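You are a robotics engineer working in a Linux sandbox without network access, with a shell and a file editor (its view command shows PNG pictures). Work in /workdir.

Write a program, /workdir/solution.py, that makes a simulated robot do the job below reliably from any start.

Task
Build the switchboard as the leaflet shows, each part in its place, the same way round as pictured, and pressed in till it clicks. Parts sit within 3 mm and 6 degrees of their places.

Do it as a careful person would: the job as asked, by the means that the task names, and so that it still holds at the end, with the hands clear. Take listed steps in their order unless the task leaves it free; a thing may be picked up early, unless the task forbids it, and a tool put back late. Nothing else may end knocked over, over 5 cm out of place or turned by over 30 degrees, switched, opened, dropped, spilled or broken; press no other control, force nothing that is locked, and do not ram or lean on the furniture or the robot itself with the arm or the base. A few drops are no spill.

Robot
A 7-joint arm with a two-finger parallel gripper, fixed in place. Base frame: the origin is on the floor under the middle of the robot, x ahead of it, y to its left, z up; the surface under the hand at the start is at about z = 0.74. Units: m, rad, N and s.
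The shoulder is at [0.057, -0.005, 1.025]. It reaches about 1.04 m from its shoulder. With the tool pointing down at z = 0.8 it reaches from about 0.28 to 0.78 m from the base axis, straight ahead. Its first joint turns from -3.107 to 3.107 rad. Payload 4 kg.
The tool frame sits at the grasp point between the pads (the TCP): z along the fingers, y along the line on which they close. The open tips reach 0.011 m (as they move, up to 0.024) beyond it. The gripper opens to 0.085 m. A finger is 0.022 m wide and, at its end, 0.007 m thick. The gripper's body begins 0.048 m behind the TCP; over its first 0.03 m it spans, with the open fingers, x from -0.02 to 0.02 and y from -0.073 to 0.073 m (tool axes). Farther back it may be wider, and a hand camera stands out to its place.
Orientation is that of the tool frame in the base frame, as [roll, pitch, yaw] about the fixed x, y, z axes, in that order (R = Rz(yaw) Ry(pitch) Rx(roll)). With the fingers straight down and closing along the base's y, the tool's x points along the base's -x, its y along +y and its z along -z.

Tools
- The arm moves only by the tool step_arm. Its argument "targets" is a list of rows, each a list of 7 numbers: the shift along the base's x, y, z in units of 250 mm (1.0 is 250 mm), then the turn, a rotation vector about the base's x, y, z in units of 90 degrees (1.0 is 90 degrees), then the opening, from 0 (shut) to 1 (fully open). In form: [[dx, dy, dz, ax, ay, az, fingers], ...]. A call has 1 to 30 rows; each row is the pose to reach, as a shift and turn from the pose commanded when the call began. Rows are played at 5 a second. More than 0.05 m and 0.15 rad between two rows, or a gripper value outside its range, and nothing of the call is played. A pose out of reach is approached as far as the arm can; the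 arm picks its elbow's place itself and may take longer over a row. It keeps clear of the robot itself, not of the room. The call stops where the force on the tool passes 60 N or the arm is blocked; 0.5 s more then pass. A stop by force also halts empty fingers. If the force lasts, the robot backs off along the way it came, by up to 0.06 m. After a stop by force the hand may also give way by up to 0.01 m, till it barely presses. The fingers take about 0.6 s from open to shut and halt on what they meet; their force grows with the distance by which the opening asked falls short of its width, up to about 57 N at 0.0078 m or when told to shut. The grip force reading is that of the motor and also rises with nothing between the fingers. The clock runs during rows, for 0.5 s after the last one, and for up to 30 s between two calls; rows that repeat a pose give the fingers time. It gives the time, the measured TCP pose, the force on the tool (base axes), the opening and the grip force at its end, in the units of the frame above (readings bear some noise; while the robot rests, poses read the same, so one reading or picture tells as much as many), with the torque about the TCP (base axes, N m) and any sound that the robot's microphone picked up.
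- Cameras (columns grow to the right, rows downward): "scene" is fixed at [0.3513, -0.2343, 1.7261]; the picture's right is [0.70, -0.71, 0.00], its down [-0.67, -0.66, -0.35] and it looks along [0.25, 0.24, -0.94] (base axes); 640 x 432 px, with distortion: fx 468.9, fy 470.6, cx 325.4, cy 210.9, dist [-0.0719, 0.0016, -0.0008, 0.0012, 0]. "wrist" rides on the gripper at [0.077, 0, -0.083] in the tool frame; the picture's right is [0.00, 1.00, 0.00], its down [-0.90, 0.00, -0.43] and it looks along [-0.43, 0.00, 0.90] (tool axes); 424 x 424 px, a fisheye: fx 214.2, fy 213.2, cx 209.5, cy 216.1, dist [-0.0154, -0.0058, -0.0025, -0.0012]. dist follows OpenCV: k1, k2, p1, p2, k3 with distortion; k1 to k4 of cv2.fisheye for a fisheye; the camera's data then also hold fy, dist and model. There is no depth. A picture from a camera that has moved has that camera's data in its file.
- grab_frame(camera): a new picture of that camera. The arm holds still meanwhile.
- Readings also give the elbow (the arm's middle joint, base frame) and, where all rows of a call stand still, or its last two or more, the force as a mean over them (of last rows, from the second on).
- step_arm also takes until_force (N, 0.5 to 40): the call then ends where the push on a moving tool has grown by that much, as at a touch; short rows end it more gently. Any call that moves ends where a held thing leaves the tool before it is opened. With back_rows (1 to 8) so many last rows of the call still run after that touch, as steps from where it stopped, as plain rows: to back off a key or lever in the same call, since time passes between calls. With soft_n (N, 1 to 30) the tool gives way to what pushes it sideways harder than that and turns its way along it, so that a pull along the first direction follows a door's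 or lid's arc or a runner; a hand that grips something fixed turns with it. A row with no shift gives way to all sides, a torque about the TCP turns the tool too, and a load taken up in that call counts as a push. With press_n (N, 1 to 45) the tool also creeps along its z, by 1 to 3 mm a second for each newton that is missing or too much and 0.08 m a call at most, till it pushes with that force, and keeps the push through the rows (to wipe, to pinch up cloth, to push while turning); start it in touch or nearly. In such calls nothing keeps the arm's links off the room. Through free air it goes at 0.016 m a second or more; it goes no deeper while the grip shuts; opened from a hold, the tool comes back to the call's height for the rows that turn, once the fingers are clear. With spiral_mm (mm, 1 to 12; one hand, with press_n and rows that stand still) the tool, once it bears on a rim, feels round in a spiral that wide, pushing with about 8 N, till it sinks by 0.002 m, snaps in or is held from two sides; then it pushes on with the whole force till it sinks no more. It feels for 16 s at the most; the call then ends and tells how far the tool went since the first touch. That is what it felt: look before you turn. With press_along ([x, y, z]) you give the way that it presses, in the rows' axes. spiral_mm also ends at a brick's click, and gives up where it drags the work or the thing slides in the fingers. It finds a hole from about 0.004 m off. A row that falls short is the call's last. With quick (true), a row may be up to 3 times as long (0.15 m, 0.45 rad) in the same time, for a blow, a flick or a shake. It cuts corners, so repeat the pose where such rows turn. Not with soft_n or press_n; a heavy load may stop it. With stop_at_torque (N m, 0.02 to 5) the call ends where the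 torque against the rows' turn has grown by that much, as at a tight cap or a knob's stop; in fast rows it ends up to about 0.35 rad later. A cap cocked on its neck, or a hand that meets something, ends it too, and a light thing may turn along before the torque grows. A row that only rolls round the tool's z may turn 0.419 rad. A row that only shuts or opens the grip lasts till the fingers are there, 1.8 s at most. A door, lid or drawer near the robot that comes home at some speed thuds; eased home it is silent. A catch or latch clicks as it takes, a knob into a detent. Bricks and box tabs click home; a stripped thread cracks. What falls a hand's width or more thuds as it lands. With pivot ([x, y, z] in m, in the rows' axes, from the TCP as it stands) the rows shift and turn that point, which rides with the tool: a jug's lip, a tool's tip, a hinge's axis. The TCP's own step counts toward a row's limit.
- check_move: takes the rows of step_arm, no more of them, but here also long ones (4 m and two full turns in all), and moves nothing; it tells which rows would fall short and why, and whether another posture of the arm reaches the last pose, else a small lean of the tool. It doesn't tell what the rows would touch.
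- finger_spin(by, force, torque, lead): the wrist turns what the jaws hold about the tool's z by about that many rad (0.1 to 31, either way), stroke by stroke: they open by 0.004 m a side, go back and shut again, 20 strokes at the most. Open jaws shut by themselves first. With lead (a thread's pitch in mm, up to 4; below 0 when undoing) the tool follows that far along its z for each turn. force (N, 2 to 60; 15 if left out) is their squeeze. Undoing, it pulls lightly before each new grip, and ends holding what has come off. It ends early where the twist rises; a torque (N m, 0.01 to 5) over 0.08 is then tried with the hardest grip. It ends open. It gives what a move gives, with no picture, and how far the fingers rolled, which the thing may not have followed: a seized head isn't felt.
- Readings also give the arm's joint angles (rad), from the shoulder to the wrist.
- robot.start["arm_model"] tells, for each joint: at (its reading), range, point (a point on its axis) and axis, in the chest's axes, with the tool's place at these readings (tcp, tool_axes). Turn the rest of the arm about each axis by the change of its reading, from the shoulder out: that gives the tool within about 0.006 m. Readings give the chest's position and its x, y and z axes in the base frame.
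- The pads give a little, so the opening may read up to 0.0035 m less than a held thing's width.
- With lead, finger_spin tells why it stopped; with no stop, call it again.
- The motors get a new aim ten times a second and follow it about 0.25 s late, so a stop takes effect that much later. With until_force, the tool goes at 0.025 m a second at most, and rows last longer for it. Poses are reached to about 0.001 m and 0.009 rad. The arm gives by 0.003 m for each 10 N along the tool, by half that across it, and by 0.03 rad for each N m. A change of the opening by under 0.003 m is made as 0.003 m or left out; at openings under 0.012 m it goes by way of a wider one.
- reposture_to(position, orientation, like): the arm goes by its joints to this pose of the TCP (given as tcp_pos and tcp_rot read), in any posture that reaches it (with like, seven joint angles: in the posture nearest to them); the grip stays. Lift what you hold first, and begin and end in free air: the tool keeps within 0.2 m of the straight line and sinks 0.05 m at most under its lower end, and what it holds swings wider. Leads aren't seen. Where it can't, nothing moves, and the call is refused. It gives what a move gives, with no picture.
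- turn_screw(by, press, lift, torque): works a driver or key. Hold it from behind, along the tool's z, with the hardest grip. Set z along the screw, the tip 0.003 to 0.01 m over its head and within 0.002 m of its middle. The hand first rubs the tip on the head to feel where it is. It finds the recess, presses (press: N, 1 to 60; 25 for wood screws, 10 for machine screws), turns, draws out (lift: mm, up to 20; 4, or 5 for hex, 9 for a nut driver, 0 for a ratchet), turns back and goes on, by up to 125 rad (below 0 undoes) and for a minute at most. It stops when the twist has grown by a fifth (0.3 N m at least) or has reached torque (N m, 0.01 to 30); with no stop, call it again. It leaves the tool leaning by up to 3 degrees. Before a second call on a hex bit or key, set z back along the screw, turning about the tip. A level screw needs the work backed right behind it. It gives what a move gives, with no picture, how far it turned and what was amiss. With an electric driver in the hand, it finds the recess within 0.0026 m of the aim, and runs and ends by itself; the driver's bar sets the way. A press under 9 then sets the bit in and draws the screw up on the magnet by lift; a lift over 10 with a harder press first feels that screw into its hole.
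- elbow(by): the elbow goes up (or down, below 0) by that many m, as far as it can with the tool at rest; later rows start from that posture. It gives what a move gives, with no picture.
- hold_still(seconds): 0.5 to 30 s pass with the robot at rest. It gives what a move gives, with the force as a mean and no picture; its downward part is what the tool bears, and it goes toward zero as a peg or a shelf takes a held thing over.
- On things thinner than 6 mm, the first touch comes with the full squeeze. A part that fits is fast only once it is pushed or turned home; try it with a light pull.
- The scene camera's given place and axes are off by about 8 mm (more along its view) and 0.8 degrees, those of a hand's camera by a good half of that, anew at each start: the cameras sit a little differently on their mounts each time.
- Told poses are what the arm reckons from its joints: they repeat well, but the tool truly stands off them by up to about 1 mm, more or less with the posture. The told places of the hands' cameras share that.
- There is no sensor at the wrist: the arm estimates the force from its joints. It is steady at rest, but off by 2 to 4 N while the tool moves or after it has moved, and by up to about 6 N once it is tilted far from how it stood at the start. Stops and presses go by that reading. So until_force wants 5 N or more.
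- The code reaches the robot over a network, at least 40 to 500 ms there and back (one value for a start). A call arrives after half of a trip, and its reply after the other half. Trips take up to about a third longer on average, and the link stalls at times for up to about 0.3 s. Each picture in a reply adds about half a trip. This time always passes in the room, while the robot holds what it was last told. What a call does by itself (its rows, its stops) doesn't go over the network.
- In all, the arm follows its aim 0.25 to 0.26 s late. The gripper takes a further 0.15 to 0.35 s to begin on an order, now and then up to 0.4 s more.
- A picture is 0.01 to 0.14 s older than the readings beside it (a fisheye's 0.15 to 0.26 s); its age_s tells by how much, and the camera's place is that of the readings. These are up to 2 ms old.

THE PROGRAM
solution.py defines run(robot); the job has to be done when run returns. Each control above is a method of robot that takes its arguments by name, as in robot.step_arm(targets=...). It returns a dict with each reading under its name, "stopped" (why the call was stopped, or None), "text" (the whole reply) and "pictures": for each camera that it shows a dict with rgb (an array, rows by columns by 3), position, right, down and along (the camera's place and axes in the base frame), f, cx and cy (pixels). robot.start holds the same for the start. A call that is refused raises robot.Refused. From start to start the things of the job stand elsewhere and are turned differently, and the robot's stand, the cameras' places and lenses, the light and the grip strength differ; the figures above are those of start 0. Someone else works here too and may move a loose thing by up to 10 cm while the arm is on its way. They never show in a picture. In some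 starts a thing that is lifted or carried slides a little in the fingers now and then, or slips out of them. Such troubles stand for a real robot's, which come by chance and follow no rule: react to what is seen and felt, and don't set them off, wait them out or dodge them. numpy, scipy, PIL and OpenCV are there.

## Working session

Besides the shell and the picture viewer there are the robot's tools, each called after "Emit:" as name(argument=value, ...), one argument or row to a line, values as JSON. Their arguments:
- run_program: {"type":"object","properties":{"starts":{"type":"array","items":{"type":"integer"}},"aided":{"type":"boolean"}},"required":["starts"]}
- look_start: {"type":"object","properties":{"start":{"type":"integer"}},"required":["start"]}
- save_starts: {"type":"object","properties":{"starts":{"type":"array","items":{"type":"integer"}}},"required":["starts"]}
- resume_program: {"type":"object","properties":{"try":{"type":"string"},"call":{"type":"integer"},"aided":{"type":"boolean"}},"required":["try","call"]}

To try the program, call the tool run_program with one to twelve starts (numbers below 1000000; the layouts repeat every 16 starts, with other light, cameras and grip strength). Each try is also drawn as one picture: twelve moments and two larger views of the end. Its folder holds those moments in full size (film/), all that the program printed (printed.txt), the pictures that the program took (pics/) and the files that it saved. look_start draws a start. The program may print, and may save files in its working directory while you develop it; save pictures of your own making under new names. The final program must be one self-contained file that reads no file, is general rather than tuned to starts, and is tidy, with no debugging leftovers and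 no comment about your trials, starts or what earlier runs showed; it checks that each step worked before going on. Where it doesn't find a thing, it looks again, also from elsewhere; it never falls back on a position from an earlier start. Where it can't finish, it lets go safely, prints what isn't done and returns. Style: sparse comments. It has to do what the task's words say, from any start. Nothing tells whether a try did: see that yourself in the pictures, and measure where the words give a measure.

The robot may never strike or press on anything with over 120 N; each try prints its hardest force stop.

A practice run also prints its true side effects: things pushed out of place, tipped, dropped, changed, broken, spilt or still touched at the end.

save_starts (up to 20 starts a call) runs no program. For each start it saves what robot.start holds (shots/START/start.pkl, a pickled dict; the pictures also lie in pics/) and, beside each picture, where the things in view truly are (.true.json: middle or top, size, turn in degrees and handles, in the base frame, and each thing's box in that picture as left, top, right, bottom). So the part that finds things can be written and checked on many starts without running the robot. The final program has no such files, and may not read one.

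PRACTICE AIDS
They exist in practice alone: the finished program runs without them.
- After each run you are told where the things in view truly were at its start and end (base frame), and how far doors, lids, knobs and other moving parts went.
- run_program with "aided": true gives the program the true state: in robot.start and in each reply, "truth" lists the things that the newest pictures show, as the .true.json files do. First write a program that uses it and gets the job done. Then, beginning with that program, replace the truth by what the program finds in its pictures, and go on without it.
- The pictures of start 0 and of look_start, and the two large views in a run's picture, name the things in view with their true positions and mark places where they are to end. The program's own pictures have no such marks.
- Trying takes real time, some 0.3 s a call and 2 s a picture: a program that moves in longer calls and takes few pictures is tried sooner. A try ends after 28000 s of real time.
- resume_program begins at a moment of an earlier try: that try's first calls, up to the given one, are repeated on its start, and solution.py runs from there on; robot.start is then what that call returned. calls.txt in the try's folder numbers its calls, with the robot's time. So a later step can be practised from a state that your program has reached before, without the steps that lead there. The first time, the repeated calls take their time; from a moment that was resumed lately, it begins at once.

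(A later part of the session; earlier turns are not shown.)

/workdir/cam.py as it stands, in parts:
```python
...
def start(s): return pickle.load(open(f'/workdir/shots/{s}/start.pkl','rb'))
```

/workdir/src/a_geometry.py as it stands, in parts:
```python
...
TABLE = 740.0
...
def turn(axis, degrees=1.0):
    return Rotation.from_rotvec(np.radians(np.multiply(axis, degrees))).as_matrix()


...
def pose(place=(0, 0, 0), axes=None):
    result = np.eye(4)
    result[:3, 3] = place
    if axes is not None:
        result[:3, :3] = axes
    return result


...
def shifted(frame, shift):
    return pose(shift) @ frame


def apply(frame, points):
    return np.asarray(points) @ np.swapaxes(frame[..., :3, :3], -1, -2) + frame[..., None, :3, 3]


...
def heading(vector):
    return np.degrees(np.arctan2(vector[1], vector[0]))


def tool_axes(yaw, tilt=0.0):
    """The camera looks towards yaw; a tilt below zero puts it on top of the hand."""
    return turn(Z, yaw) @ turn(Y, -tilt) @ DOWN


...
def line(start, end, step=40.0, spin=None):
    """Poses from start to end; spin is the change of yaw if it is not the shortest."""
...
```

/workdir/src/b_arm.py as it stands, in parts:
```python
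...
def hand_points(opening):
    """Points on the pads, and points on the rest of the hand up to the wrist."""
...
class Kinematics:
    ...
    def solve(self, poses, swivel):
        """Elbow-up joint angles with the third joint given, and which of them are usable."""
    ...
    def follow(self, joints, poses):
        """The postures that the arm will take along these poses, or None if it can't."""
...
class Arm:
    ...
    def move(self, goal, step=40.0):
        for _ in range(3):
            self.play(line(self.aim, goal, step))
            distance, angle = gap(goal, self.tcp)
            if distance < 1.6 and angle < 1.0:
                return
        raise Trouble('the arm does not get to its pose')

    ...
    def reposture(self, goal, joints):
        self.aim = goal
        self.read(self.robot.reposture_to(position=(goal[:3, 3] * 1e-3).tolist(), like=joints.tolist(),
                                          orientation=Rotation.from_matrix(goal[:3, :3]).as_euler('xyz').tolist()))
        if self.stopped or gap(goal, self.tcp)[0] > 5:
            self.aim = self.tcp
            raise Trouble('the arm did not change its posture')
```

```bash
cd /workdir && cat > collect_tail.py <<'EOF'


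import pickle
def run(robot):
    arm=Arm(robot); K=arm.kinematics; log=[]
    def shot(tag):
        r=robot.grab_frame(camera='wrist'); log.append(dict(tag=tag,pic=r['pictures']['wrist'],tcp=arm.tcp,opening=arm.width,joints=arm.joints,truth=r.get('truth')))
        return r
    log.append(dict(tag='start',pic=robot.start['pictures']['wrist'],tcp=arm.tcp,opening=arm.width,joints=arm.joints,truth=robot.start.get('truth')))
    hub=pose((450,30,1020),tool_axes(180))
    arm.reposture(hub,K.solve(hub[None],0.0)[0][0]); r=shot('hub')
    T={t['name']:t for t in r['truth']}
    by=T['inlet elbow']['centre'][1]*1e3-182 if 'inlet elbow' in T else T['fitting stand']['centre'][1]*1e3-173
    print('box y',by); wall=by-550
    def cam(p,yaw,tilt):
        R=tool_axes(yaw,tilt); return pose(np.array(p,float)-R@[77,0,-83],R)
    def go(g,tag):
        P=line(arm.aim,g); Q=K.follow(arm.joints,P)
        if Q is None: print('skip',tag,g[:3,3].round()); return
        arm.move(g); shot(tag); print(tag,np.abs(Q[-1]-arm.joints).max().round(3),arm.joints)
    for y in np.linspace(wall+150,400,5): go(cam((min(730,np.sqrt(800**2-y*y)),y,TABLE+310),180+heading((700,y)),-10),'far')
    for y in np.linspace(400,wall+150,4): go(cam((480,y,TABLE+310),180+heading((700,y)),-10),'near')
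    go(hub,'hub')
    B=np.array([575,by,TABLE+45])
    for yaw,tilt,d in [(90,20,230),(130,-25,220),(180,-20,200),(230,10,230),(280,-20,220),(310,20,240)]:
        R=tool_axes(yaw,tilt); look=R@np.array([-0.43,0,0.903]); look=R@turn(Y,-12)@np.array([-0.43,0,0.903])
        g=cam(B-look*d,yaw,tilt)
        pts=apply(g,np.vstack(hand_points(85))); low=pts[np.abs(pts[:,1]-by)>120,2].min() if (np.abs(pts[:,1]-by)>120).any() else 2000
        g=shifted(g,(0,0,max(0,925-low,830-pts[:,2].min())))
        arm.move(shifted(arm.aim,(0,0,max(0,950-arm.aim[2,3])))) 
        up=shifted(g,(0,0,max(0,950-g[2,3])))
        if K.follow(arm.joints,line(arm.aim,up)) is None: print('skip',yaw); continue
        arm.move(up); go(g,'calib')
    pickle.dump(log,open('log.pkl','wb'))
EOF
cat src/a_geometry.py src/b_arm.py collect_tail.py > solution.py
```

```text
(no output)
```

Emit:
run_program(
  starts=[16,27,34,37],
  aided=true,
)

```text
start 16: the program ran to its end; ended at 59 s after 46 calls; force stops 0; side effects: none; picture: runs/012_start16/film.png
truly, at the start (base frame, m): module frame middle [0.534, -0.011, 0.754], turned -165.0 degrees; light switch module middle [0.723, 0.265, 0.751], turned 113.0 degrees; light switch module middle [0.799, 0.324, 0.751], turned -60.0 degrees; light switch module middle [0.748, -0.001, 0.751], turned 137.0 degrees; light switch module middle [0.683, -0.248, 0.751], turned -131.0 degrees; fan dimmer module middle [0.673, -0.157, 0.761], turned -93.0 degrees; pilot lamp module middle [0.736, 0.189, 0.751], turned 31.0 degrees; fuse module middle [0.693, 0.056, 0.757], turned -88.0 degrees; bell push module middle [0.736, -0.088, 0.757], turned -72.0 degrees; light switch module middle [0.867, -0.223, 0.751], turned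 -71.0 degrees; socket module middle [0.732, 0.111, 0.756], turned -71.0 degrees; dimmer knob middle [0.687, -0.307, 0.747], turned -91.0 degrees; cover plate middle [0.486, -0.24, 0.752], turned 12.0 degrees; plate rest middle [0.552, -0.219, 0.745], turned -84.0 degrees
truly, at the end (base frame, m): module frame middle [0.534, -0.011, 0.754], turned -165.0 degrees; light switch module middle [0.723, 0.265, 0.751], turned 113.0 degrees; light switch module middle [0.799, 0.324, 0.751], turned -60.0 degrees; light switch module middle [0.748, -0.001, 0.751], turned 137.0 degrees; light switch module middle [0.683, -0.248, 0.751], turned -131.0 degrees; fan dimmer module middle [0.673, -0.157, 0.761], turned -93.0 degrees; pilot lamp module middle [0.736, 0.189, 0.751], turned 31.0 degrees; fuse module middle [0.693, 0.056, 0.757], turned -88.0 degrees; bell push module middle [0.736, -0.088, 0.757], turned -72.0 degrees; light switch module middle [0.867, -0.223, 0.751], turned -71.0 degrees; socket module middle [0.732, 0.111, 0.756], turned -71.0 degrees; dimmer knob middle [0.687, -0.307, 0.747], turned -91.0 degrees; cover plate middle [0.486, -0.24, 0.752], turned 12.0 degrees; inlet elbow middle [0.517, 0.382, 0.77], turned -90.0 degrees; filter spout middle [0.623, 0.373, 0.828], turned -90.0 degrees; fitting stand middle [0.585, 0.373, 0.752], turned -90.0 degrees
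box y 200.0
far 0.006 [-0.244  0.726  0.106  1.101 -0.087  1.143  0.072]
far 0.005 [-0.049  0.656  0.054  1.234 -0.04   1.077  0.035]
far 0.002 [ 0.147  0.674 -0.002  1.201  0.002  1.091 -0.003]
far 0.004 [ 0.339  0.771 -0.044  1.012  0.038  1.183 -0.035]
far 0.004 [ 0.543  0.871 -0.072  0.817  0.068  1.281 -0.084]
near 0.004 [ 0.763  0.468 -0.08   1.573  0.11   0.939 -0.374]
near 0.008 [ 0.492  0.216  0.002  1.95   0.049  0.801 -0.244]
near 0.008 [ 0.161  0.113  0.18   2.079 -0.03   0.778  0.037]
near 0.04 [-0.159  0.225  0.417  1.957 -0.188  0.82   0.4  ]
hub 0.02 [ 0.244  0.223  0.209  1.691 -0.045  1.229 -0.026]
calib 0.022 [ 0.243  0.648  0.403  1.513 -0.654  1.147 -1.168]
calib 0.005 [ 0.904  0.731  0.555  1.496  0.086  0.904 -1.407]
calib 0.003 [ 0.562  0.599  0.187  1.714  0.073  0.522 -0.482]
calib 0.005 [ 0.443  1.026 -0.065  0.663  0.117  1.614  0.387]
calib 0.008 [-0.035  0.759 -0.456  1.398 -0.044  0.993  1.464]
calib 0.004 [ 0.578  0.656 -0.295  1.435  0.569  1.18   1.203]

start 27: the program ran to its end; ended at 57 s after 46 calls; force stops 0; side effects: none; picture: runs/012_start27/film.png
truly, at the start (base frame, m): module frame middle [0.559, 0.002, 0.754], turned 94.0 degrees; light switch module middle [0.766, 0.337, 0.751], turned -150.0 degrees; light switch module middle [0.719, 0.21, 0.751], turned 116.0 degrees; light switch module middle [0.76, 0.006, 0.751], turned -178.0 degrees; light switch module middle [0.691, -0.084, 0.751], turned 47.0 degrees; fan dimmer module middle [0.683, -0.173, 0.761], turned -85.0 degrees; pilot lamp module middle [0.738, 0.272, 0.751], turned -99.0 degrees; fuse module middle [0.727, 0.058, 0.757], turned -80.0 degrees; bell push module middle [0.69, -0.01, 0.751], turned 111.0 degrees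; light switch module middle [0.692, -0.253, 0.751], turned 35.0 degrees; socket module middle [0.714, 0.119, 0.756], turned 137.0 degrees; dimmer knob middle [0.832, -0.213, 0.747], turned -47.0 degrees; cover plate middle [0.445, -0.233, 0.749], turned 146.0 degrees; plate rest middle [0.572, -0.01, 0.745], turned -90.0 degrees; plate rest middle [0.572, -0.22, 0.745], turned -90.0 degrees
truly, at the end (base frame, m): module frame middle [0.559, 0.002, 0.754], turned 94.0 degrees; light switch module middle [0.766, 0.337, 0.751], turned -150.0 degrees; light switch module middle [0.719, 0.21, 0.751], turned 116.0 degrees; light switch module middle [0.76, 0.006, 0.751], turned -178.0 degrees; light switch module middle [0.691, -0.084, 0.751], turned 47.0 degrees; fan dimmer module middle [0.683, -0.173, 0.761], turned -85.0 degrees; pilot lamp module middle [0.738, 0.272, 0.751], turned -99.0 degrees; fuse module middle [0.727, 0.058, 0.757], turned -80.0 degrees; bell push module middle [0.69, -0.01, 0.751], turned 111.0 degrees; light switch module middle [0.692, -0.253, 0.751], turned 35.0 degrees; socket module middle [0.714, 0.119, 0.756], turned 137.0 degrees; dimmer knob middle [0.832, -0.213, 0.747], turned -47.0 degrees; cover plate middle [0.445, -0.233, 0.749], turned 146.0 degrees; inlet elbow middle [0.517, 0.382, 0.77], turned -90.0 degrees; filter spout middle [0.623, 0.373, 0.828], turned -90.0 degrees; fitting stand middle [0.585, 0.373, 0.752], turned -90.0 degrees
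box y 200.0
far 0.008 [-0.227  0.724  0.14   1.108 -0.108  1.138  0.086]
far 0.004 [-0.031  0.66   0.086  1.225 -0.065  1.086  0.049]
far 0.005 [ 0.162  0.672  0.028  1.203 -0.021  1.093  0.01 ]
far 0.006 [ 0.349  0.773 -0.017  1.009  0.014  1.187 -0.026]
far 0.002 [ 0.553  0.871 -0.047  0.817  0.047  1.279 -0.073]
near 0.005 [ 0.782  0.464 -0.054  1.576  0.096  0.937 -0.361]
near 0.008 [ 0.522  0.218  0.03   1.944  0.047  0.808 -0.246]
near 0.012 [ 0.18   0.112  0.206  2.08  -0.04   0.775  0.051]
near 0.014 [-0.183  0.225  0.387  1.951 -0.182  0.824  0.389]
hub 0.017 [ 0.218  0.225  0.18   1.691 -0.042  1.227 -0.028]
calib 0.004 [ 0.234  0.648  0.389  1.504 -0.641  1.15  -1.178]
calib 0.004 [ 0.911  0.733  0.571  1.501  0.068  0.895 -1.396]
calib 0.002 [ 0.569  0.6    0.199  1.712  0.059  0.518 -0.471]
calib 0.003 [ 0.45   1.028 -0.051  0.656  0.113  1.62   0.393]
calib 0.006 [-0.038  0.763 -0.468  1.395 -0.031  0.995  1.457]
calib 0.005 [ 0.571  0.658 -0.307  1.431  0.574  1.189  1.199]

start 34: the program ran to its end; ended at 70 s after 46 calls; force stops 0; side effects: none; picture: runs/012_start34/film.png
truly, at the start (base frame, m): module frame middle [0.449, -0.018, 0.754], turned 169.0 degrees; light switch module middle [0.7, 0.237, 0.751], turned -103.0 degrees; light switch module middle [0.748, 0.175, 0.751], turned 0.0 degrees; light switch module middle [0.665, 0.127, 0.757], turned 10.0 degrees; light switch module middle [0.723, 0.04, 0.751], turned 102.0 degrees; fan dimmer module middle [0.856, -0.28, 0.761], turned -126.0 degrees; pilot lamp module middle [0.777, 0.34, 0.751], turned 176.0 degrees; fuse module middle [0.646, -0.056, 0.751], turned 128.0 degrees; bell push module middle [0.729, -0.068, 0.757], turned -78.0 degrees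; light switch module middle [0.745, -0.169, 0.751], turned 85.0 degrees; socket module middle [0.727, 0.104, 0.756], turned -82.0 degrees; dimmer knob middle [0.709, -0.262, 0.747], turned 72.0 degrees; cover plate middle [0.591, -0.236, 0.754], turned -92.0 degrees; plate rest middle [0.514, -0.017, 0.745], turned -83.0 degrees; plate rest middle [0.591, -0.236, 0.745], turned -92.0 degrees
truly, at the end (base frame, m): module frame middle [0.449, -0.018, 0.754], turned 169.0 degrees; light switch module middle [0.7, 0.237, 0.751], turned -103.0 degrees; light switch module middle [0.748, 0.175, 0.751], turned 0.0 degrees; light switch module middle [0.665, 0.127, 0.757], turned 10.0 degrees; light switch module middle [0.723, 0.04, 0.751], turned 102.0 degrees; fan dimmer module middle [0.856, -0.28, 0.761], turned -126.0 degrees; pilot lamp module middle [0.777, 0.34, 0.751], turned 176.0 degrees; fuse module middle [0.646, -0.056, 0.751], turned 128.0 degrees; bell push module middle [0.729, -0.068, 0.757], turned -78.0 degrees; light switch module middle [0.745, -0.169, 0.751], turned 85.0 degrees; socket module middle [0.727, 0.104, 0.756], turned -82.0 degrees; dimmer knob middle [0.709, -0.262, 0.747], turned 72.0 degrees; cover plate middle [0.591, -0.236, 0.754], turned -92.0 degrees; inlet elbow middle [0.517, 0.382, 0.77], turned -90.0 degrees; fitting stand middle [0.585, 0.373, 0.752], turned -90.0 degrees; filter spout middle [0.623, 0.373, 0.828], turned -90.0 degrees
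box y 200.0
far 0.007 [-0.223  0.726  0.147  1.103 -0.115  1.143  0.089]
far 0.004 [-0.028  0.656  0.093  1.23  -0.068  1.08   0.051]
far 0.004 [ 0.168  0.672  0.037  1.203 -0.024  1.093  0.012]
far 0.002 [ 0.353  0.77  -0.01   1.018  0.01   1.182 -0.021]
far 0.006 [ 0.555  0.874 -0.042  0.812  0.042  1.283 -0.068]
near 0.006 [ 0.782  0.466 -0.049  1.573  0.091  0.939 -0.353]
near 0.007 [ 0.524  0.216  0.035  1.95   0.042  0.801 -0.236]
near 0.011 [ 0.185  0.113  0.213  2.08  -0.042  0.777  0.049]
near 0.015 [-0.18   0.223  0.393  1.951 -0.182  0.826  0.389]
hub 0.017 [ 0.225  0.225  0.185  1.688 -0.04   1.23  -0.026]
calib 0.003 [ 0.237  0.648  0.393  1.511 -0.648  1.145 -1.175]
calib 0.003 [ 0.909  0.735  0.565  1.496  0.075  0.901 -1.403]
calib 0.011 [ 0.572  0.6    0.199  1.71   0.068  0.524 -0.482]
calib 0.007 [ 0.449  1.031 -0.054  0.651  0.11   1.625  0.387]
calib 0.003 [-0.044  0.763 -0.471  1.398 -0.033  0.991  1.461]
calib 0.007 [ 0.572  0.656 -0.307  1.44   0.579  1.18   1.19 ]

start 37: the program ran to its end; ended at 65 s after 46 calls; force stops 0; side effects: none; picture: runs/012_start37/film.png
truly, at the start (base frame, m): module frame middle [0.47, -0.011, 0.753], turned 179.0 degrees; light switch module middle [0.718, 0.291, 0.751], turned 119.0 degrees; light switch module middle [0.716, 0.21, 0.751], turned -38.0 degrees; light switch module middle [0.708, -0.006, 0.757], turned -98.0 degrees; light switch module middle [0.818, -0.284, 0.751], turned 170.0 degrees; fan dimmer module middle [0.71, -0.155, 0.761], turned 48.0 degrees; pilot lamp module middle [0.73, 0.138, 0.751], turned -62.0 degrees; fuse module middle [0.797, -0.192, 0.751], turned -39.0 degrees; bell push module middle [0.741, -0.065, 0.757], turned -92.0 degrees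; light switch module middle [0.743, -0.272, 0.757], turned -100.0 degrees; socket module middle [0.71, 0.062, 0.756], turned -95.0 degrees; dimmer knob middle [0.711, -0.325, 0.747], turned 175.0 degrees; cover plate middle [0.55, -0.247, 0.752], turned 173.0 degrees
truly, at the end (base frame, m): module frame middle [0.47, -0.011, 0.753], turned 179.0 degrees; light switch module middle [0.718, 0.291, 0.751], turned 119.0 degrees; light switch module middle [0.716, 0.21, 0.751], turned -38.0 degrees; light switch module middle [0.708, -0.006, 0.757], turned -98.0 degrees; light switch module middle [0.818, -0.284, 0.751], turned 170.0 degrees; fan dimmer module middle [0.71, -0.155, 0.761], turned 48.0 degrees; pilot lamp module middle [0.73, 0.138, 0.751], turned -62.0 degrees; fuse module middle [0.797, -0.192, 0.751], turned -39.0 degrees; bell push module middle [0.741, -0.065, 0.757], turned -92.0 degrees; light switch module middle [0.743, -0.272, 0.757], turned -100.0 degrees; socket module middle [0.71, 0.062, 0.756], turned -95.0 degrees; dimmer knob middle [0.711, -0.325, 0.747], turned 175.0 degrees; cover plate middle [0.55, -0.247, 0.752], turned 173.0 degrees; inlet elbow middle [0.517, 0.382, 0.77], turned -90.0 degrees; filter spout middle [0.623, 0.373, 0.828], turned -90.0 degrees; fitting stand middle [0.585, 0.373, 0.752], turned -90.0 degrees
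box y 200.0
far 0.01 [-0.243  0.731  0.108  1.093 -0.086  1.154  0.066]
far 0.006 [-0.045  0.654  0.056  1.234 -0.038  1.077  0.031]
far 0.004 [ 0.148  0.672  0.     1.204  0.002  1.089 -0.009]
far 0.003 [ 0.337  0.771 -0.045  1.018  0.037  1.18  -0.035]
far 0.002 [ 0.545  0.873 -0.072  0.815  0.072  1.281 -0.079]
near 0.004 [ 0.763  0.468 -0.08   1.573  0.113  0.939 -0.37 ]
near 0.006 [ 0.494  0.216  0.002  1.948  0.049  0.803 -0.241]
near 0.009 [ 0.157  0.112  0.182  2.08  -0.038  0.777  0.047]
near 0.013 [-0.202  0.222  0.365  1.955 -0.175  0.817  0.382]
hub 0.042 [ 0.248  0.225  0.216  1.691 -0.051  1.23  -0.019]
calib 0.004 [ 0.23   0.648  0.386  1.508 -0.644  1.145 -1.176]
calib 0.004 [ 0.913  0.733  0.569  1.501  0.077  0.895 -1.405]
calib 0.009 [ 0.572  0.6    0.201  1.712  0.066  0.522 -0.478]
calib 0.003 [ 0.447  1.03  -0.054  0.653  0.108  1.623  0.393]
calib 0.005 [-0.04   0.763 -0.466  1.396 -0.031  0.993  1.459]
calib 0.003 [ 0.572  0.656 -0.307  1.436  0.579  1.183  1.197]
```

```bash
cd /workdir; cat runs/01[01]*/printed.txt
```

```text
cat: 'runs/01[01]*/printed.txt': No such file or directory
```

```bash
cd /workdir && sed -i "s/; print(tag,np.abs(Q\[-1\]-arm.joints).max().round(3),arm.joints)//" collect_tail.py && cat src/a_geometry.py src/b_arm.py collect_tail.py > solution.py
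```

```text
(no output)
```

Emit:
run_program(
  starts=[17,19,36,38,23,40,25,42,44,29,14,47],
  aided=true,
)

```text
start 17: the program ran to its end; ended at 66 s after 46 calls; force stops 0; side effects: none; picture: runs/013_start17/film.png
truly, at the start (base frame, m): module frame middle [0.468, -0.091, 0.751], turned 178.0 degrees; light switch module middle [0.756, 0.241, 0.751], turned -10.0 degrees; light switch module middle [0.675, 0.181, 0.751], turned -88.0 degrees; light switch module middle [0.656, -0.063, 0.757], turned -102.0 degrees; light switch module middle [0.669, -0.352, 0.751], turned -104.0 degrees; fan dimmer module middle [0.742, -0.212, 0.761], turned -14.0 degrees; pilot lamp module middle [0.743, 0.132, 0.751], turned -143.0 degrees; fuse module middle [0.737, -0.056, 0.757], turned -64.0 degrees; bell push module middle [0.636, -0.144, 0.751], turned 84.0 degrees; light switch module middle [0.804, -0.382, 0.751], turned 172.0 degrees; socket module middle [0.681, 0.019, 0.756], turned -150.0 degrees; dimmer knob middle [0.735, -0.297, 0.747], turned -24.0 degrees; cover plate middle [0.477, -0.342, 0.75], turned 169.0 degrees; plate rest middle [0.546, -0.32, 0.745], turned -97.0 degrees; plate rest middle [0.506, -0.114, 0.745], turned -105.0 degrees
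truly, at the end (base frame, m): module frame middle [0.468, -0.091, 0.751], turned 178.0 degrees; light switch module middle [0.756, 0.241, 0.751], turned -10.0 degrees; light switch module middle [0.675, 0.181, 0.751], turned -88.0 degrees; light switch module middle [0.656, -0.063, 0.757], turned -102.0 degrees; light switch module middle [0.669, -0.352, 0.751], turned -104.0 degrees; fan dimmer module middle [0.742, -0.212, 0.761], turned -14.0 degrees; pilot lamp module middle [0.743, 0.132, 0.751], turned -143.0 degrees; fuse module middle [0.737, -0.056, 0.757], turned -64.0 degrees; bell push module middle [0.636, -0.144, 0.751], turned 84.0 degrees; light switch module middle [0.804, -0.382, 0.751], turned 172.0 degrees; socket module middle [0.681, 0.019, 0.756], turned -150.0 degrees; dimmer knob middle [0.735, -0.297, 0.747], turned -24.0 degrees; cover plate middle [0.477, -0.342, 0.75], turned 169.0 degrees; inlet elbow middle [0.517, 0.282, 0.77], turned -90.0 degrees; filter spout middle [0.623, 0.273, 0.828], turned -90.0 degrees; fitting stand middle [0.585, 0.273, 0.752], turned -90.0 degrees
box y 100.0

start 19: the program ran to its end; ended at 63 s after 46 calls; force stops 0; side effects: none; picture: runs/013_start19/film.png
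truly, at the start (base frame, m): module frame middle [0.474, -0.089, 0.751], turned 170.0 degrees; light switch module middle [0.729, 0.135, 0.757], turned -86.0 degrees; light switch module middle [0.682, -0.029, 0.751], turned 70.0 degrees; light switch module middle [0.742, -0.148, 0.751], turned -39.0 degrees; light switch module middle [0.705, -0.421, 0.751], turned 72.0 degrees; fan dimmer module middle [0.738, 0.072, 0.761], turned -60.0 degrees; pilot lamp module middle [0.71, 0.222, 0.751], turned 95.0 degrees; fuse module middle [0.72, 0.277, 0.751], turned 66.0 degrees; bell push module middle [0.818, -0.292, 0.751], turned 123.0 degrees; light switch module middle [0.717, -0.295, 0.751], turned 66.0 degrees; socket module middle [0.791, 0.266, 0.756], turned 65.0 degrees; dimmer knob middle [0.888, -0.301, 0.747], turned -76.0 degrees; cover plate middle [0.541, -0.334, 0.754], turned 16.0 degrees; plate rest middle [0.572, -0.32, 0.745], turned -90.0 degrees; plate rest middle [0.553, -0.13, 0.745], turned -99.0 degrees
truly, at the end (base frame, m): module frame middle [0.474, -0.089, 0.751], turned 170.0 degrees; light switch module middle [0.729, 0.135, 0.757], turned -86.0 degrees; light switch module middle [0.682, -0.029, 0.751], turned 70.0 degrees; light switch module middle [0.742, -0.148, 0.751], turned -39.0 degrees; light switch module middle [0.705, -0.421, 0.751], turned 72.0 degrees; fan dimmer module middle [0.738, 0.072, 0.761], turned -60.0 degrees; pilot lamp module middle [0.71, 0.222, 0.751], turned 95.0 degrees; fuse module middle [0.72, 0.277, 0.751], turned 66.0 degrees; bell push module middle [0.818, -0.292, 0.751], turned 123.0 degrees; light switch module middle [0.717, -0.295, 0.751], turned 66.0 degrees; socket module middle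 [0.791, 0.266, 0.756], turned 65.0 degrees; dimmer knob middle [0.888, -0.301, 0.747], turned -76.0 degrees; cover plate middle [0.541, -0.334, 0.754], turned 16.0 degrees; inlet elbow middle [0.517, 0.282, 0.77], turned -90.0 degrees; filter spout middle [0.623, 0.273, 0.828], turned -90.0 degrees; fitting stand middle [0.585, 0.273, 0.752], turned -90.0 degrees
box y 100.0

start 36: the program ran to its end; ended at 60 s after 46 calls; force stops 0; side effects: none; picture: runs/013_start36/film.png
truly, at the start (base frame, m): module frame middle [0.539, -0.11, 0.754], turned 66.0 degrees; light switch module middle [0.674, 0.207, 0.751], turned 24.0 degrees; light switch module middle [0.791, 0.255, 0.751], turned -131.0 degrees; light switch module middle [0.724, -0.079, 0.751], turned 51.0 degrees; light switch module middle [0.697, -0.204, 0.751], turned 82.0 degrees; fan dimmer module middle [0.7, -0.323, 0.761], turned -69.0 degrees; pilot lamp module middle [0.716, 0.137, 0.751], turned -15.0 degrees; fuse module middle [0.715, 0.068, 0.751], turned -78.0 degrees; bell push module middle [0.742, -0.143, 0.757], turned -96.0 degrees; light switch module middle [0.877, -0.303, 0.751], turned -13.0 degrees; socket module middle [0.693, -0.007, 0.756], turned -111.0 degrees; dimmer knob middle [0.857, -0.371, 0.747], turned -179.0 degrees; cover plate middle [0.548, -0.341, 0.754], turned 82.0 degrees; plate rest middle [0.563, -0.118, 0.745], turned -93.0 degrees; inlet elbow middle [0.517, 0.282, 0.77], turned -90.0 degrees; filter spout middle [0.623, 0.273, 0.828], turned -90.0 degrees
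truly, at the end (base frame, m): module frame middle [0.539, -0.11, 0.754], turned 66.0 degrees; light switch module middle [0.674, 0.207, 0.751], turned 24.0 degrees; light switch module middle [0.791, 0.255, 0.751], turned -131.0 degrees; light switch module middle [0.724, -0.079, 0.751], turned 51.0 degrees; light switch module middle [0.697, -0.204, 0.751], turned 82.0 degrees; fan dimmer module middle [0.7, -0.323, 0.761], turned -69.0 degrees; pilot lamp module middle [0.716, 0.137, 0.751], turned -15.0 degrees; fuse module middle [0.715, 0.068, 0.751], turned -78.0 degrees; bell push module middle [0.742, -0.143, 0.757], turned -96.0 degrees; light switch module middle [0.877, -0.303, 0.751], turned -13.0 degrees; socket module middle [0.693, -0.007, 0.756], turned -111.0 degrees; dimmer knob middle [0.857, -0.371, 0.747], turned -179.0 degrees; cover plate middle [0.548, -0.341, 0.754], turned 82.0 degrees; inlet elbow middle [0.517, 0.282, 0.77], turned -90.0 degrees; filter spout middle [0.623, 0.273, 0.828], turned -90.0 degrees; fitting stand middle [0.585, 0.273, 0.752], turned -90.0 degrees
box y 100.0

start 38: the program ran to its end; ended at 72 s after 46 calls; force stops 0; side effects: none; picture: runs/013_start38/film.png
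truly, at the start (base frame, m): module frame middle [0.556, -0.123, 0.754], turned -91.0 degrees; light switch module middle [0.734, 0.071, 0.751], turned 68.0 degrees; light switch module middle [0.731, -0.071, 0.751], turned -5.0 degrees; light switch module middle [0.673, -0.119, 0.751], turned 98.0 degrees; light switch module middle [0.685, -0.341, 0.751], turned -99.0 degrees; fan dimmer module middle [0.71, -0.245, 0.761], turned 87.0 degrees; pilot lamp module middle [0.724, 0.137, 0.751], turned -88.0 degrees; fuse module middle [0.742, 0.204, 0.751], turned -87.0 degrees; bell push module middle [0.671, -0.048, 0.751], turned 118.0 degrees; light switch module middle [0.885, -0.308, 0.751], turned 136.0 degrees; socket module middle [0.715, 0.015, 0.756], turned -90.0 degrees; dimmer knob middle [0.878, -0.374, 0.747], turned 135.0 degrees; cover plate middle [0.541, -0.335, 0.754], turned -87.0 degrees; inlet elbow middle [0.517, 0.282, 0.77], turned -90.0 degrees; filter housing middle [0.51, 0.359, 0.79], turned 90.0 degrees; filter housing middle [0.597, 0.359, 0.79], turned 90.0 degrees
truly, at the end (base frame, m): module frame middle [0.556, -0.123, 0.754], turned -91.0 degrees; light switch module middle [0.734, 0.071, 0.751], turned 68.0 degrees; light switch module middle [0.731, -0.071, 0.751], turned -5.0 degrees; light switch module middle [0.673, -0.119, 0.751], turned 98.0 degrees; light switch module middle [0.685, -0.341, 0.751], turned -99.0 degrees; fan dimmer module middle [0.71, -0.245, 0.761], turned 87.0 degrees; pilot lamp module middle [0.724, 0.137, 0.751], turned -88.0 degrees; fuse module middle [0.742, 0.204, 0.751], turned -87.0 degrees; bell push module middle [0.671, -0.048, 0.751], turned 118.0 degrees; light switch module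 middle [0.885, -0.308, 0.751], turned 136.0 degrees; socket module middle [0.715, 0.015, 0.756], turned -90.0 degrees; dimmer knob middle [0.878, -0.374, 0.747], turned 135.0 degrees; cover plate middle [0.541, -0.335, 0.754], turned -87.0 degrees; inlet elbow middle [0.517, 0.282, 0.77], turned -90.0 degrees; filter spout middle [0.623, 0.273, 0.828], turned -90.0 degrees; fitting stand middle [0.585, 0.273, 0.752], turned -90.0 degrees
box y 100.0

start 23: the program ran to its end; ended at 74 s after 46 calls; force stops 0; side effects: none; picture: runs/013_start23/film.png
truly, at the start (base frame, m): module frame middle [0.486, -0.074, 0.751], turned 159.0 degrees; light switch module middle [0.808, 0.249, 0.751], turned -114.0 degrees; light switch module middle [0.737, 0.144, 0.751], turned -51.0 degrees; light switch module middle [0.713, -0.212, 0.751], turned 116.0 degrees; light switch module middle [0.766, -0.322, 0.751], turned 42.0 degrees; fan dimmer module middle [0.867, -0.314, 0.761], turned -20.0 degrees; pilot lamp module middle [0.67, 0.117, 0.751], turned -172.0 degrees; fuse module middle [0.703, -0.098, 0.751], turned 146.0 degrees; bell push module middle [0.699, -0.156, 0.757], turned -94.0 degrees; light switch module middle [0.666, -0.332, 0.751], turned -122.0 degrees; socket module middle [0.728, -0.02, 0.756], turned -27.0 degrees; dimmer knob middle [0.742, -0.402, 0.747], turned -117.0 degrees; cover plate middle [0.463, -0.277, 0.754], turned -91.0 degrees; plate rest middle [0.561, -0.119, 0.745], turned -110.0 degrees; inlet elbow middle [0.517, 0.282, 0.77], turned -90.0 degrees; filter spout middle [0.623, 0.273, 0.828], turned -90.0 degrees
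truly, at the end (base frame, m): module frame middle [0.486, -0.074, 0.751], turned 159.0 degrees; light switch module middle [0.808, 0.249, 0.751], turned -114.0 degrees; light switch module middle [0.737, 0.144, 0.751], turned -51.0 degrees; light switch module middle [0.713, -0.212, 0.751], turned 116.0 degrees; light switch module middle [0.766, -0.322, 0.751], turned 42.0 degrees; fan dimmer module middle [0.867, -0.314, 0.761], turned -20.0 degrees; pilot lamp module middle [0.67, 0.117, 0.751], turned -172.0 degrees; fuse module middle [0.703, -0.098, 0.751], turned 146.0 degrees; bell push module middle [0.699, -0.156, 0.757], turned -94.0 degrees; light switch module middle [0.666, -0.332, 0.751], turned -122.0 degrees; socket module middle [0.728, -0.02, 0.756], turned -27.0 degrees; dimmer knob middle [0.742, -0.402, 0.747], turned -117.0 degrees; cover plate middle [0.463, -0.277, 0.754], turned -91.0 degrees; inlet elbow middle [0.517, 0.282, 0.77], turned -90.0 degrees; filter spout middle [0.623, 0.273, 0.828], turned -90.0 degrees; fitting stand middle [0.585, 0.273, 0.752], turned -90.0 degrees
box y 100.0

start 40: the program ran to its end; ended at 68 s after 46 calls; force stops 0; side effects: none; picture: runs/013_start40/film.png
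truly, at the start (base frame, m): module frame middle [0.51, 0.015, 0.752], turned -164.0 degrees; light switch module middle [0.727, 0.337, 0.751], turned -122.0 degrees; light switch module middle [0.736, 0.171, 0.757], turned -70.0 degrees; light switch module middle [0.745, -0.122, 0.751], turned 37.0 degrees; light switch module middle [0.871, -0.216, 0.751], turned -73.0 degrees; fan dimmer module middle [0.675, -0.141, 0.761], turned -154.0 degrees; pilot lamp module middle [0.715, 0.238, 0.757], turned -59.0 degrees; fuse module middle [0.736, 0.036, 0.757], turned -87.0 degrees; bell push module middle [0.713, -0.045, 0.757], turned -93.0 degrees; light switch module middle [0.788, -0.302, 0.751], turned 94.0 degrees; socket module middle [0.727, 0.109, 0.756], turned -72.0 degrees; dimmer knob middle [0.701, -0.311, 0.747], turned 6.0 degrees; cover plate middle [0.52, -0.214, 0.754], turned -85.0 degrees; plate rest middle [0.52, -0.214, 0.745], turned -85.0 degrees
truly, at the end (base frame, m): module frame middle [0.51, 0.015, 0.752], turned -164.0 degrees; light switch module middle [0.727, 0.337, 0.751], turned -122.0 degrees; light switch module middle [0.736, 0.171, 0.757], turned -70.0 degrees; light switch module middle [0.745, -0.122, 0.751], turned 37.0 degrees; fan dimmer module middle [0.675, -0.141, 0.761], turned -154.0 degrees; pilot lamp module middle [0.715, 0.238, 0.757], turned -59.0 degrees; fuse module middle [0.736, 0.036, 0.757], turned -87.0 degrees; bell push module middle [0.713, -0.045, 0.757], turned -93.0 degrees; light switch module middle [0.788, -0.302, 0.751], turned 94.0 degrees; socket module middle [0.727, 0.109, 0.756], turned -72.0 degrees; dimmer knob middle [0.701, -0.311, 0.747], turned 6.0 degrees; cover plate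 middle [0.52, -0.214, 0.754], turned -85.0 degrees; inlet elbow middle [0.517, 0.382, 0.77], turned -90.0 degrees; filter spout middle [0.623, 0.373, 0.828], turned -90.0 degrees; fitting stand middle [0.585, 0.373, 0.752], turned -90.0 degrees; filter housing middle [0.51, 0.459, 0.79], turned 90.0 degrees
box y 200.0

start 25: the program ran to its end; ended at 61 s after 46 calls; force stops 0; side effects: none; picture: runs/013_start25/film.png
truly, at the start (base frame, m): module frame middle [0.554, 0.005, 0.754], turned -91.0 degrees; light switch module middle [0.76, 0.019, 0.751], turned -173.0 degrees; light switch module middle [0.712, 0.294, 0.751], turned 149.0 degrees; light switch module middle [0.715, 0.076, 0.751], turned -89.0 degrees; light switch module middle [0.735, -0.223, 0.757], turned -53.0 degrees; fan dimmer module middle [0.74, -0.119, 0.761], turned -69.0 degrees; pilot lamp module middle [0.698, 0.216, 0.751], turned -84.0 degrees; fuse module middle [0.719, 0.129, 0.751], turned 90.0 degrees; bell push module middle [0.759, -0.307, 0.751], turned 167.0 degrees; light switch module middle [0.68, -0.005, 0.751], turned 177.0 degrees; socket module middle [0.8, 0.376, 0.756], turned -148.0 degrees; dimmer knob middle [0.633, -0.292, 0.747], turned 23.0 degrees; cover plate middle [0.428, -0.216, 0.753], turned 179.0 degrees; plate rest middle [0.509, -0.224, 0.745], turned -104.0 degrees; plate rest middle [0.554, 0.005, 0.745], turned -91.0 degrees
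truly, at the end (base frame, m): module frame middle [0.554, 0.005, 0.754], turned -91.0 degrees; light switch module middle [0.76, 0.019, 0.751], turned -173.0 degrees; light switch module middle [0.712, 0.294, 0.751], turned 149.0 degrees; light switch module middle [0.715, 0.076, 0.751], turned -89.0 degrees; light switch module middle [0.735, -0.223, 0.757], turned -53.0 degrees; fan dimmer module middle [0.74, -0.119, 0.761], turned -69.0 degrees; pilot lamp module middle [0.698, 0.216, 0.751], turned -84.0 degrees; fuse module middle [0.719, 0.129, 0.751], turned 90.0 degrees; bell push module middle [0.759, -0.307, 0.751], turned 167.0 degrees; light switch module middle [0.68, -0.005, 0.751], turned 177.0 degrees; socket module middle [0.8, 0.376, 0.756], turned -148.0 degrees; dimmer knob middle [0.633, -0.292, 0.747], turned 23.0 degrees; cover plate middle [0.428, -0.216, 0.753], turned 179.0 degrees; inlet elbow middle [0.517, 0.382, 0.77], turned -90.0 degrees; filter spout middle [0.623, 0.373, 0.828], turned -90.0 degrees; fitting stand middle [0.585, 0.373, 0.752], turned -90.0 degrees
box y 200.0

start 42: the program ran to its end; ended at 60 s after 46 calls; force stops 0; side effects: none; picture: runs/013_start42/film.png
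truly, at the start (base frame, m): module frame middle [0.549, -0.009, 0.754], turned -87.0 degrees; light switch module middle [0.715, 0.306, 0.751], turned -76.0 degrees; light switch module middle [0.626, 0.315, 0.751], turned 103.0 degrees; light switch module middle [0.73, 0.006, 0.751], turned -177.0 degrees; light switch module middle [0.9, -0.208, 0.751], turned 170.0 degrees; fan dimmer module middle [0.711, 0.175, 0.761], turned 130.0 degrees; pilot lamp module middle [0.805, 0.409, 0.751], turned -138.0 degrees; fuse module middle [0.728, -0.271, 0.751], turned -7.0 degrees; bell push module middle [0.665, -0.023, 0.751], turned 2.0 degrees; light switch module middle [0.688, -0.155, 0.751], turned 131.0 degrees; socket module middle [0.699, 0.083, 0.756], turned -174.0 degrees; dimmer knob middle [0.784, -0.207, 0.747], turned 139.0 degrees; cover plate middle [0.545, -0.223, 0.754], turned -95.0 degrees; plate rest middle [0.549, -0.009, 0.745], turned -87.0 degrees; inlet elbow middle [0.517, 0.382, 0.77], turned -90.0 degrees
truly, at the end (base frame, m): module frame middle [0.549, -0.009, 0.754], turned -87.0 degrees; light switch module middle [0.715, 0.306, 0.751], turned -76.0 degrees; light switch module middle [0.626, 0.315, 0.751], turned 103.0 degrees; light switch module middle [0.73, 0.006, 0.751], turned -177.0 degrees; light switch module middle [0.9, -0.208, 0.751], turned 170.0 degrees; fan dimmer module middle [0.711, 0.175, 0.761], turned 130.0 degrees; pilot lamp module middle [0.805, 0.409, 0.751], turned -138.0 degrees; fuse module middle [0.728, -0.271, 0.751], turned -7.0 degrees; bell push module middle [0.665, -0.023, 0.751], turned 2.0 degrees; light switch module middle [0.688, -0.155, 0.751], turned 131.0 degrees; socket module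 middle [0.699, 0.083, 0.756], turned -174.0 degrees; dimmer knob middle [0.784, -0.207, 0.747], turned 139.0 degrees; cover plate middle [0.545, -0.223, 0.754], turned -95.0 degrees; inlet elbow middle [0.517, 0.382, 0.77], turned -90.0 degrees; filter spout middle [0.623, 0.373, 0.828], turned -90.0 degrees; fitting stand middle [0.585, 0.373, 0.752], turned -90.0 degrees
box y 200.0

start 44: the program ran to its end; ended at 60 s after 46 calls; force stops 0; side effects: none; picture: runs/013_start44/film.png
truly, at the start (base frame, m): module frame middle [0.549, -0.083, 0.752], turned 86.0 degrees; light switch module middle [0.743, 0.057, 0.751], turned 162.0 degrees; light switch module middle [0.792, 0.224, 0.751], turned -44.0 degrees; light switch module middle [0.749, -0.121, 0.751], turned 69.0 degrees; light switch module middle [0.798, -0.3, 0.751], turned -173.0 degrees; fan dimmer module middle [0.688, -0.24, 0.761], turned 26.0 degrees; pilot lamp module middle [0.733, 0.127, 0.751], turned 61.0 degrees; fuse module middle [0.729, -0.058, 0.757], turned -101.0 degrees; bell push module middle [0.685, -0.152, 0.751], turned 128.0 degrees; light switch module middle [0.708, -0.314, 0.751], turned -15.0 degrees; socket module middle [0.677, 0.035, 0.756], turned -82.0 degrees; dimmer knob middle [0.683, -0.378, 0.747], turned 3.0 degrees; cover plate middle [0.475, -0.325, 0.752], turned -1.0 degrees; inlet elbow middle [0.517, 0.282, 0.77], turned -90.0 degrees; filter housing middle [0.51, 0.359, 0.79], turned 90.0 degrees; fitting stand middle [0.585, 0.273, 0.752], turned -90.0 degrees
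truly, at the end (base frame, m): module frame middle [0.549, -0.083, 0.752], turned 86.0 degrees; light switch module middle [0.743, 0.057, 0.751], turned 162.0 degrees; light switch module middle [0.792, 0.224, 0.751], turned -44.0 degrees; light switch module middle [0.749, -0.121, 0.751], turned 69.0 degrees; light switch module middle [0.798, -0.3, 0.751], turned -173.0 degrees; fan dimmer module middle [0.688, -0.24, 0.761], turned 26.0 degrees; pilot lamp module middle [0.733, 0.127, 0.751], turned 61.0 degrees; fuse module middle [0.729, -0.058, 0.757], turned -101.0 degrees; bell push module middle [0.685, -0.152, 0.751], turned 128.0 degrees; light switch module middle [0.708, -0.314, 0.751], turned -15.0 degrees; socket module middle [0.677, 0.035, 0.756], turned -82.0 degrees; dimmer knob middle [0.683, -0.378, 0.747], turned 3.0 degrees; cover plate middle [0.475, -0.325, 0.752], turned -1.0 degrees; inlet elbow middle [0.517, 0.282, 0.77], turned -90.0 degrees; filter spout middle [0.623, 0.273, 0.828], turned -90.0 degrees; fitting stand middle [0.585, 0.273, 0.752], turned -90.0 degrees
box y 100.0

start 29: the program ran to its end; ended at 61 s after 46 calls; force stops 0; side effects: none; picture: runs/013_start29/film.png
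truly, at the start (base frame, m): module frame middle [0.469, -0.106, 0.751], turned -81.0 degrees; light switch module middle [0.763, 0.249, 0.751], turned 72.0 degrees; light switch module middle [0.729, 0.071, 0.751], turned -108.0 degrees; light switch module middle [0.705, -0.161, 0.757], turned -113.0 degrees; light switch module middle [0.7, -0.298, 0.757], turned -58.0 degrees; fan dimmer module middle [0.807, -0.406, 0.761], turned 0.0 degrees; pilot lamp module middle [0.699, 0.204, 0.751], turned -177.0 degrees; fuse module middle [0.731, -0.047, 0.757], turned -86.0 degrees; bell push module middle [0.698, 0.137, 0.751], turned 131.0 degrees; light switch module middle [0.682, -0.235, 0.751], turned -11.0 degrees; socket module middle [0.725, 0.005, 0.756], turned -86.0 degrees; dimmer knob middle [0.847, -0.312, 0.747], turned 140.0 degrees; cover plate middle [0.491, -0.333, 0.752], turned -103.0 degrees; inlet elbow middle [0.517, 0.282, 0.77], turned -90.0 degrees; filter housing middle [0.51, 0.359, 0.79], turned 90.0 degrees; filter housing middle [0.597, 0.359, 0.79], turned 90.0 degrees
truly, at the end (base frame, m): module frame middle [0.469, -0.106, 0.751], turned -81.0 degrees; light switch module middle [0.763, 0.249, 0.751], turned 72.0 degrees; light switch module middle [0.729, 0.071, 0.751], turned -108.0 degrees; light switch module middle [0.705, -0.161, 0.757], turned -113.0 degrees; light switch module middle [0.7, -0.298, 0.757], turned -58.0 degrees; fan dimmer module middle [0.807, -0.406, 0.761], turned 0.0 degrees; pilot lamp module middle [0.699, 0.204, 0.751], turned -177.0 degrees; fuse module middle [0.731, -0.047, 0.757], turned -86.0 degrees; bell push module middle [0.698, 0.137, 0.751], turned 131.0 degrees; light switch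 module middle [0.682, -0.235, 0.751], turned -11.0 degrees; socket module middle [0.725, 0.005, 0.756], turned -86.0 degrees; dimmer knob middle [0.847, -0.312, 0.747], turned 140.0 degrees; cover plate middle [0.491, -0.333, 0.752], turned -103.0 degrees; inlet elbow middle [0.517, 0.282, 0.77], turned -90.0 degrees; filter spout middle [0.623, 0.273, 0.828], turned -90.0 degrees; fitting stand middle [0.585, 0.273, 0.752], turned -90.0 degrees
box y 100.0

start 14: the program crashed; ended at 8 s after 2 calls; force stops 0; side effects: none; picture: runs/013_start14/film.png
truly, at the start (base frame, m): module frame middle [0.464, 0.047, 0.75], turned -171.0 degrees; light switch module middle [0.775, 0.441, 0.751], turned -45.0 degrees; light switch module middle [0.737, 0.27, 0.751], turned 111.0 degrees; light switch module middle [0.753, 0.048, 0.751], turned 54.0 degrees; light switch module middle [0.847, -0.215, 0.751], turned 121.0 degrees; fan dimmer module middle [0.702, -0.132, 0.761], turned -57.0 degrees; pilot lamp module middle [0.704, 0.334, 0.751], turned 168.0 degrees; fuse module middle [0.74, 0.109, 0.751], turned 124.0 degrees; bell push module middle [0.696, -0.027, 0.751], turned -168.0 degrees; light switch module middle [0.677, 0.084, 0.751], turned -90.0 degrees; socket module middle [0.743, 0.183, 0.756], turned -86.0 degrees; dimmer knob middle [0.735, -0.209, 0.747], turned -9.0 degrees; cover plate middle [0.497, -0.178, 0.754], turned 71.0 degrees; plate rest middle [0.548, -0.168, 0.745], turned -92.0 degrees
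truly, at the end (base frame, m): module frame middle [0.464, 0.047, 0.75], turned -171.0 degrees; light switch module middle [0.775, 0.441, 0.751], turned -45.0 degrees; light switch module middle [0.737, 0.27, 0.751], turned 111.0 degrees; light switch module middle [0.753, 0.048, 0.751], turned 54.0 degrees; light switch module middle [0.847, -0.215, 0.751], turned 121.0 degrees; fan dimmer module middle [0.702, -0.132, 0.761], turned -57.0 degrees; pilot lamp module middle [0.704, 0.334, 0.751], turned 168.0 degrees; fuse module middle [0.74, 0.109, 0.751], turned 124.0 degrees; bell push module middle [0.696, -0.027, 0.751], turned -168.0 degrees; light switch module middle [0.677, 0.084, 0.751], turned -90.0 degrees; socket module middle [0.743, 0.183, 0.756], turned -86.0 degrees; dimmer knob middle [0.735, -0.209, 0.747], turned -9.0 degrees; cover plate middle [0.497, -0.178, 0.754], turned 71.0 degrees; plate rest middle [0.572, 0.04, 0.745], turned -90.0 degrees; plate rest middle [0.548, -0.168, 0.745], turned -92.0 degrees
Traceback (most recent call last):
  File "solution.py", line 291, in run
    by=T['inlet elbow']['centre'][1]*1e3-182 if 'inlet elbow' in T else T['fitting stand']['centre'][1]*1e3-173
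                                                                        ~^^^^^^^^^^^^^^^^^
KeyError: 'fitting stand'

start 47: the program ran to its end; ended at 64 s after 46 calls; force stops 0; side effects: none; picture: runs/013_start47/film.png
truly, at the start (base frame, m): module frame middle [0.397, -0.015, 0.754], turned 84.0 degrees; light switch module middle [0.849, 0.307, 0.751], turned -102.0 degrees; light switch module middle [0.69, 0.301, 0.751], turned -106.0 degrees; light switch module middle [0.73, 0.053, 0.751], turned 12.0 degrees; light switch module middle [0.689, -0.279, 0.751], turned 139.0 degrees; fan dimmer module middle [0.687, -0.16, 0.761], turned -82.0 degrees; pilot lamp module middle [0.707, 0.229, 0.751], turned 71.0 degrees; fuse module middle [0.665, 0.085, 0.757], turned -76.0 degrees; bell push module middle [0.721, -0.034, 0.757], turned -90.0 degrees; light switch module middle [0.786, -0.23, 0.751], turned 108.0 degrees; socket module middle [0.639, 0.012, 0.756], turned -89.0 degrees; dimmer knob middle [0.851, -0.276, 0.747], turned 31.0 degrees; cover plate middle [0.477, -0.269, 0.75], turned 4.0 degrees; plate rest middle [0.446, -0.004, 0.745], turned -89.0 degrees; inlet elbow middle [0.517, 0.382, 0.77], turned -90.0 degrees
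truly, at the end (base frame, m): module frame middle [0.397, -0.015, 0.754], turned 84.0 degrees; light switch module middle [0.849, 0.307, 0.751], turned -102.0 degrees; light switch module middle [0.69, 0.301, 0.751], turned -106.0 degrees; light switch module middle [0.73, 0.053, 0.751], turned 12.0 degrees; light switch module middle [0.689, -0.279, 0.751], turned 139.0 degrees; fan dimmer module middle [0.687, -0.16, 0.761], turned -82.0 degrees; pilot lamp module middle [0.707, 0.229, 0.751], turned 71.0 degrees; fuse module middle [0.665, 0.085, 0.757], turned -76.0 degrees; bell push module middle [0.721, -0.034, 0.757], turned -90.0 degrees; light switch module middle [0.786, -0.23, 0.751], turned 108.0 degrees; socket module middle [0.639, 0.012, 0.756], turned -89.0 degrees; dimmer knob middle [0.851, -0.276, 0.747], turned 31.0 degrees; cover plate middle [0.477, -0.269, 0.75], turned 4.0 degrees; inlet elbow middle [0.517, 0.382, 0.77], turned -90.0 degrees; filter spout middle [0.623, 0.373, 0.828], turned -90.0 degrees; fitting stand middle [0.585, 0.373, 0.752], turned -90.0 degrees
box y 200.0
```

```bash
cd /workdir; ls runs; cat > data.py <<'EOF'
import pickle,glob,re
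def logs():
    out={}
    for f in sorted(glob.glob('/workdir/runs/01[2-9]_start*/log.pkl')):
        if int(f.split('/')[-2][:3])>DATA_MAX: continue
        out[int(re.search(r'start(\d+)',f).group(1))]=f
    return out
DATA_MAX=13
def load(s): return pickle.load(open(logs()[s],'rb'))
EOF
cat > t1.py <<'EOF'
from data import *
import cv2,numpy as np
print(list(logs()))
L=load(14); print([l['tag'] for l in L])
ims=[l['pic']['rgb'][...,::-1] for l in L[1:]]; ims=ims[:15]
cv2.imwrite('v/a.png',np.vstack([np.hstack([i[:350] for i in ims[i:i+5]]) for i in range(0,15,5)]))
EOF
python t1.py
```

```text
002_start0
003_start0
004_start0
005_start0
006_start0
007_start0
008_start0
009_start0
012_start16
012_start27
012_start34
012_start37
013_start14
013_start17
013_start19
013_start23
013_start25
013_start29
013_start36
013_start38
013_start40
013_start42
013_start44
013_start47
[16, 27, 34, 37, 17, 19, 23, 25, 29, 36, 38, 40, 42, 44, 47]Traceback (most recent call last):
  File "/workdir/t1.py", line 4, in <module>
    L=load(14); print([l['tag'] for l in L])
  File "/workdir/data.py", line 9, in load
    def load(s): return pickle.load(open(logs()[s],'rb'))
                                         ~~~~~~^^^
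KeyError: 14
```

```bash
cd /workdir; sed -i 's/load(14)/load(42)/' t1.py; python t1.py
```

```text
[16, 27, 34, 37, 17, 19, 23, 25, 29, 36, 38, 40, 42, 44, 47]
['start', 'hub', 'far', 'far', 'far', 'far', 'far', 'near', 'near', 'near', 'near', 'hub', 'calib', 'calib', 'calib', 'calib', 'calib', 'calib']
```

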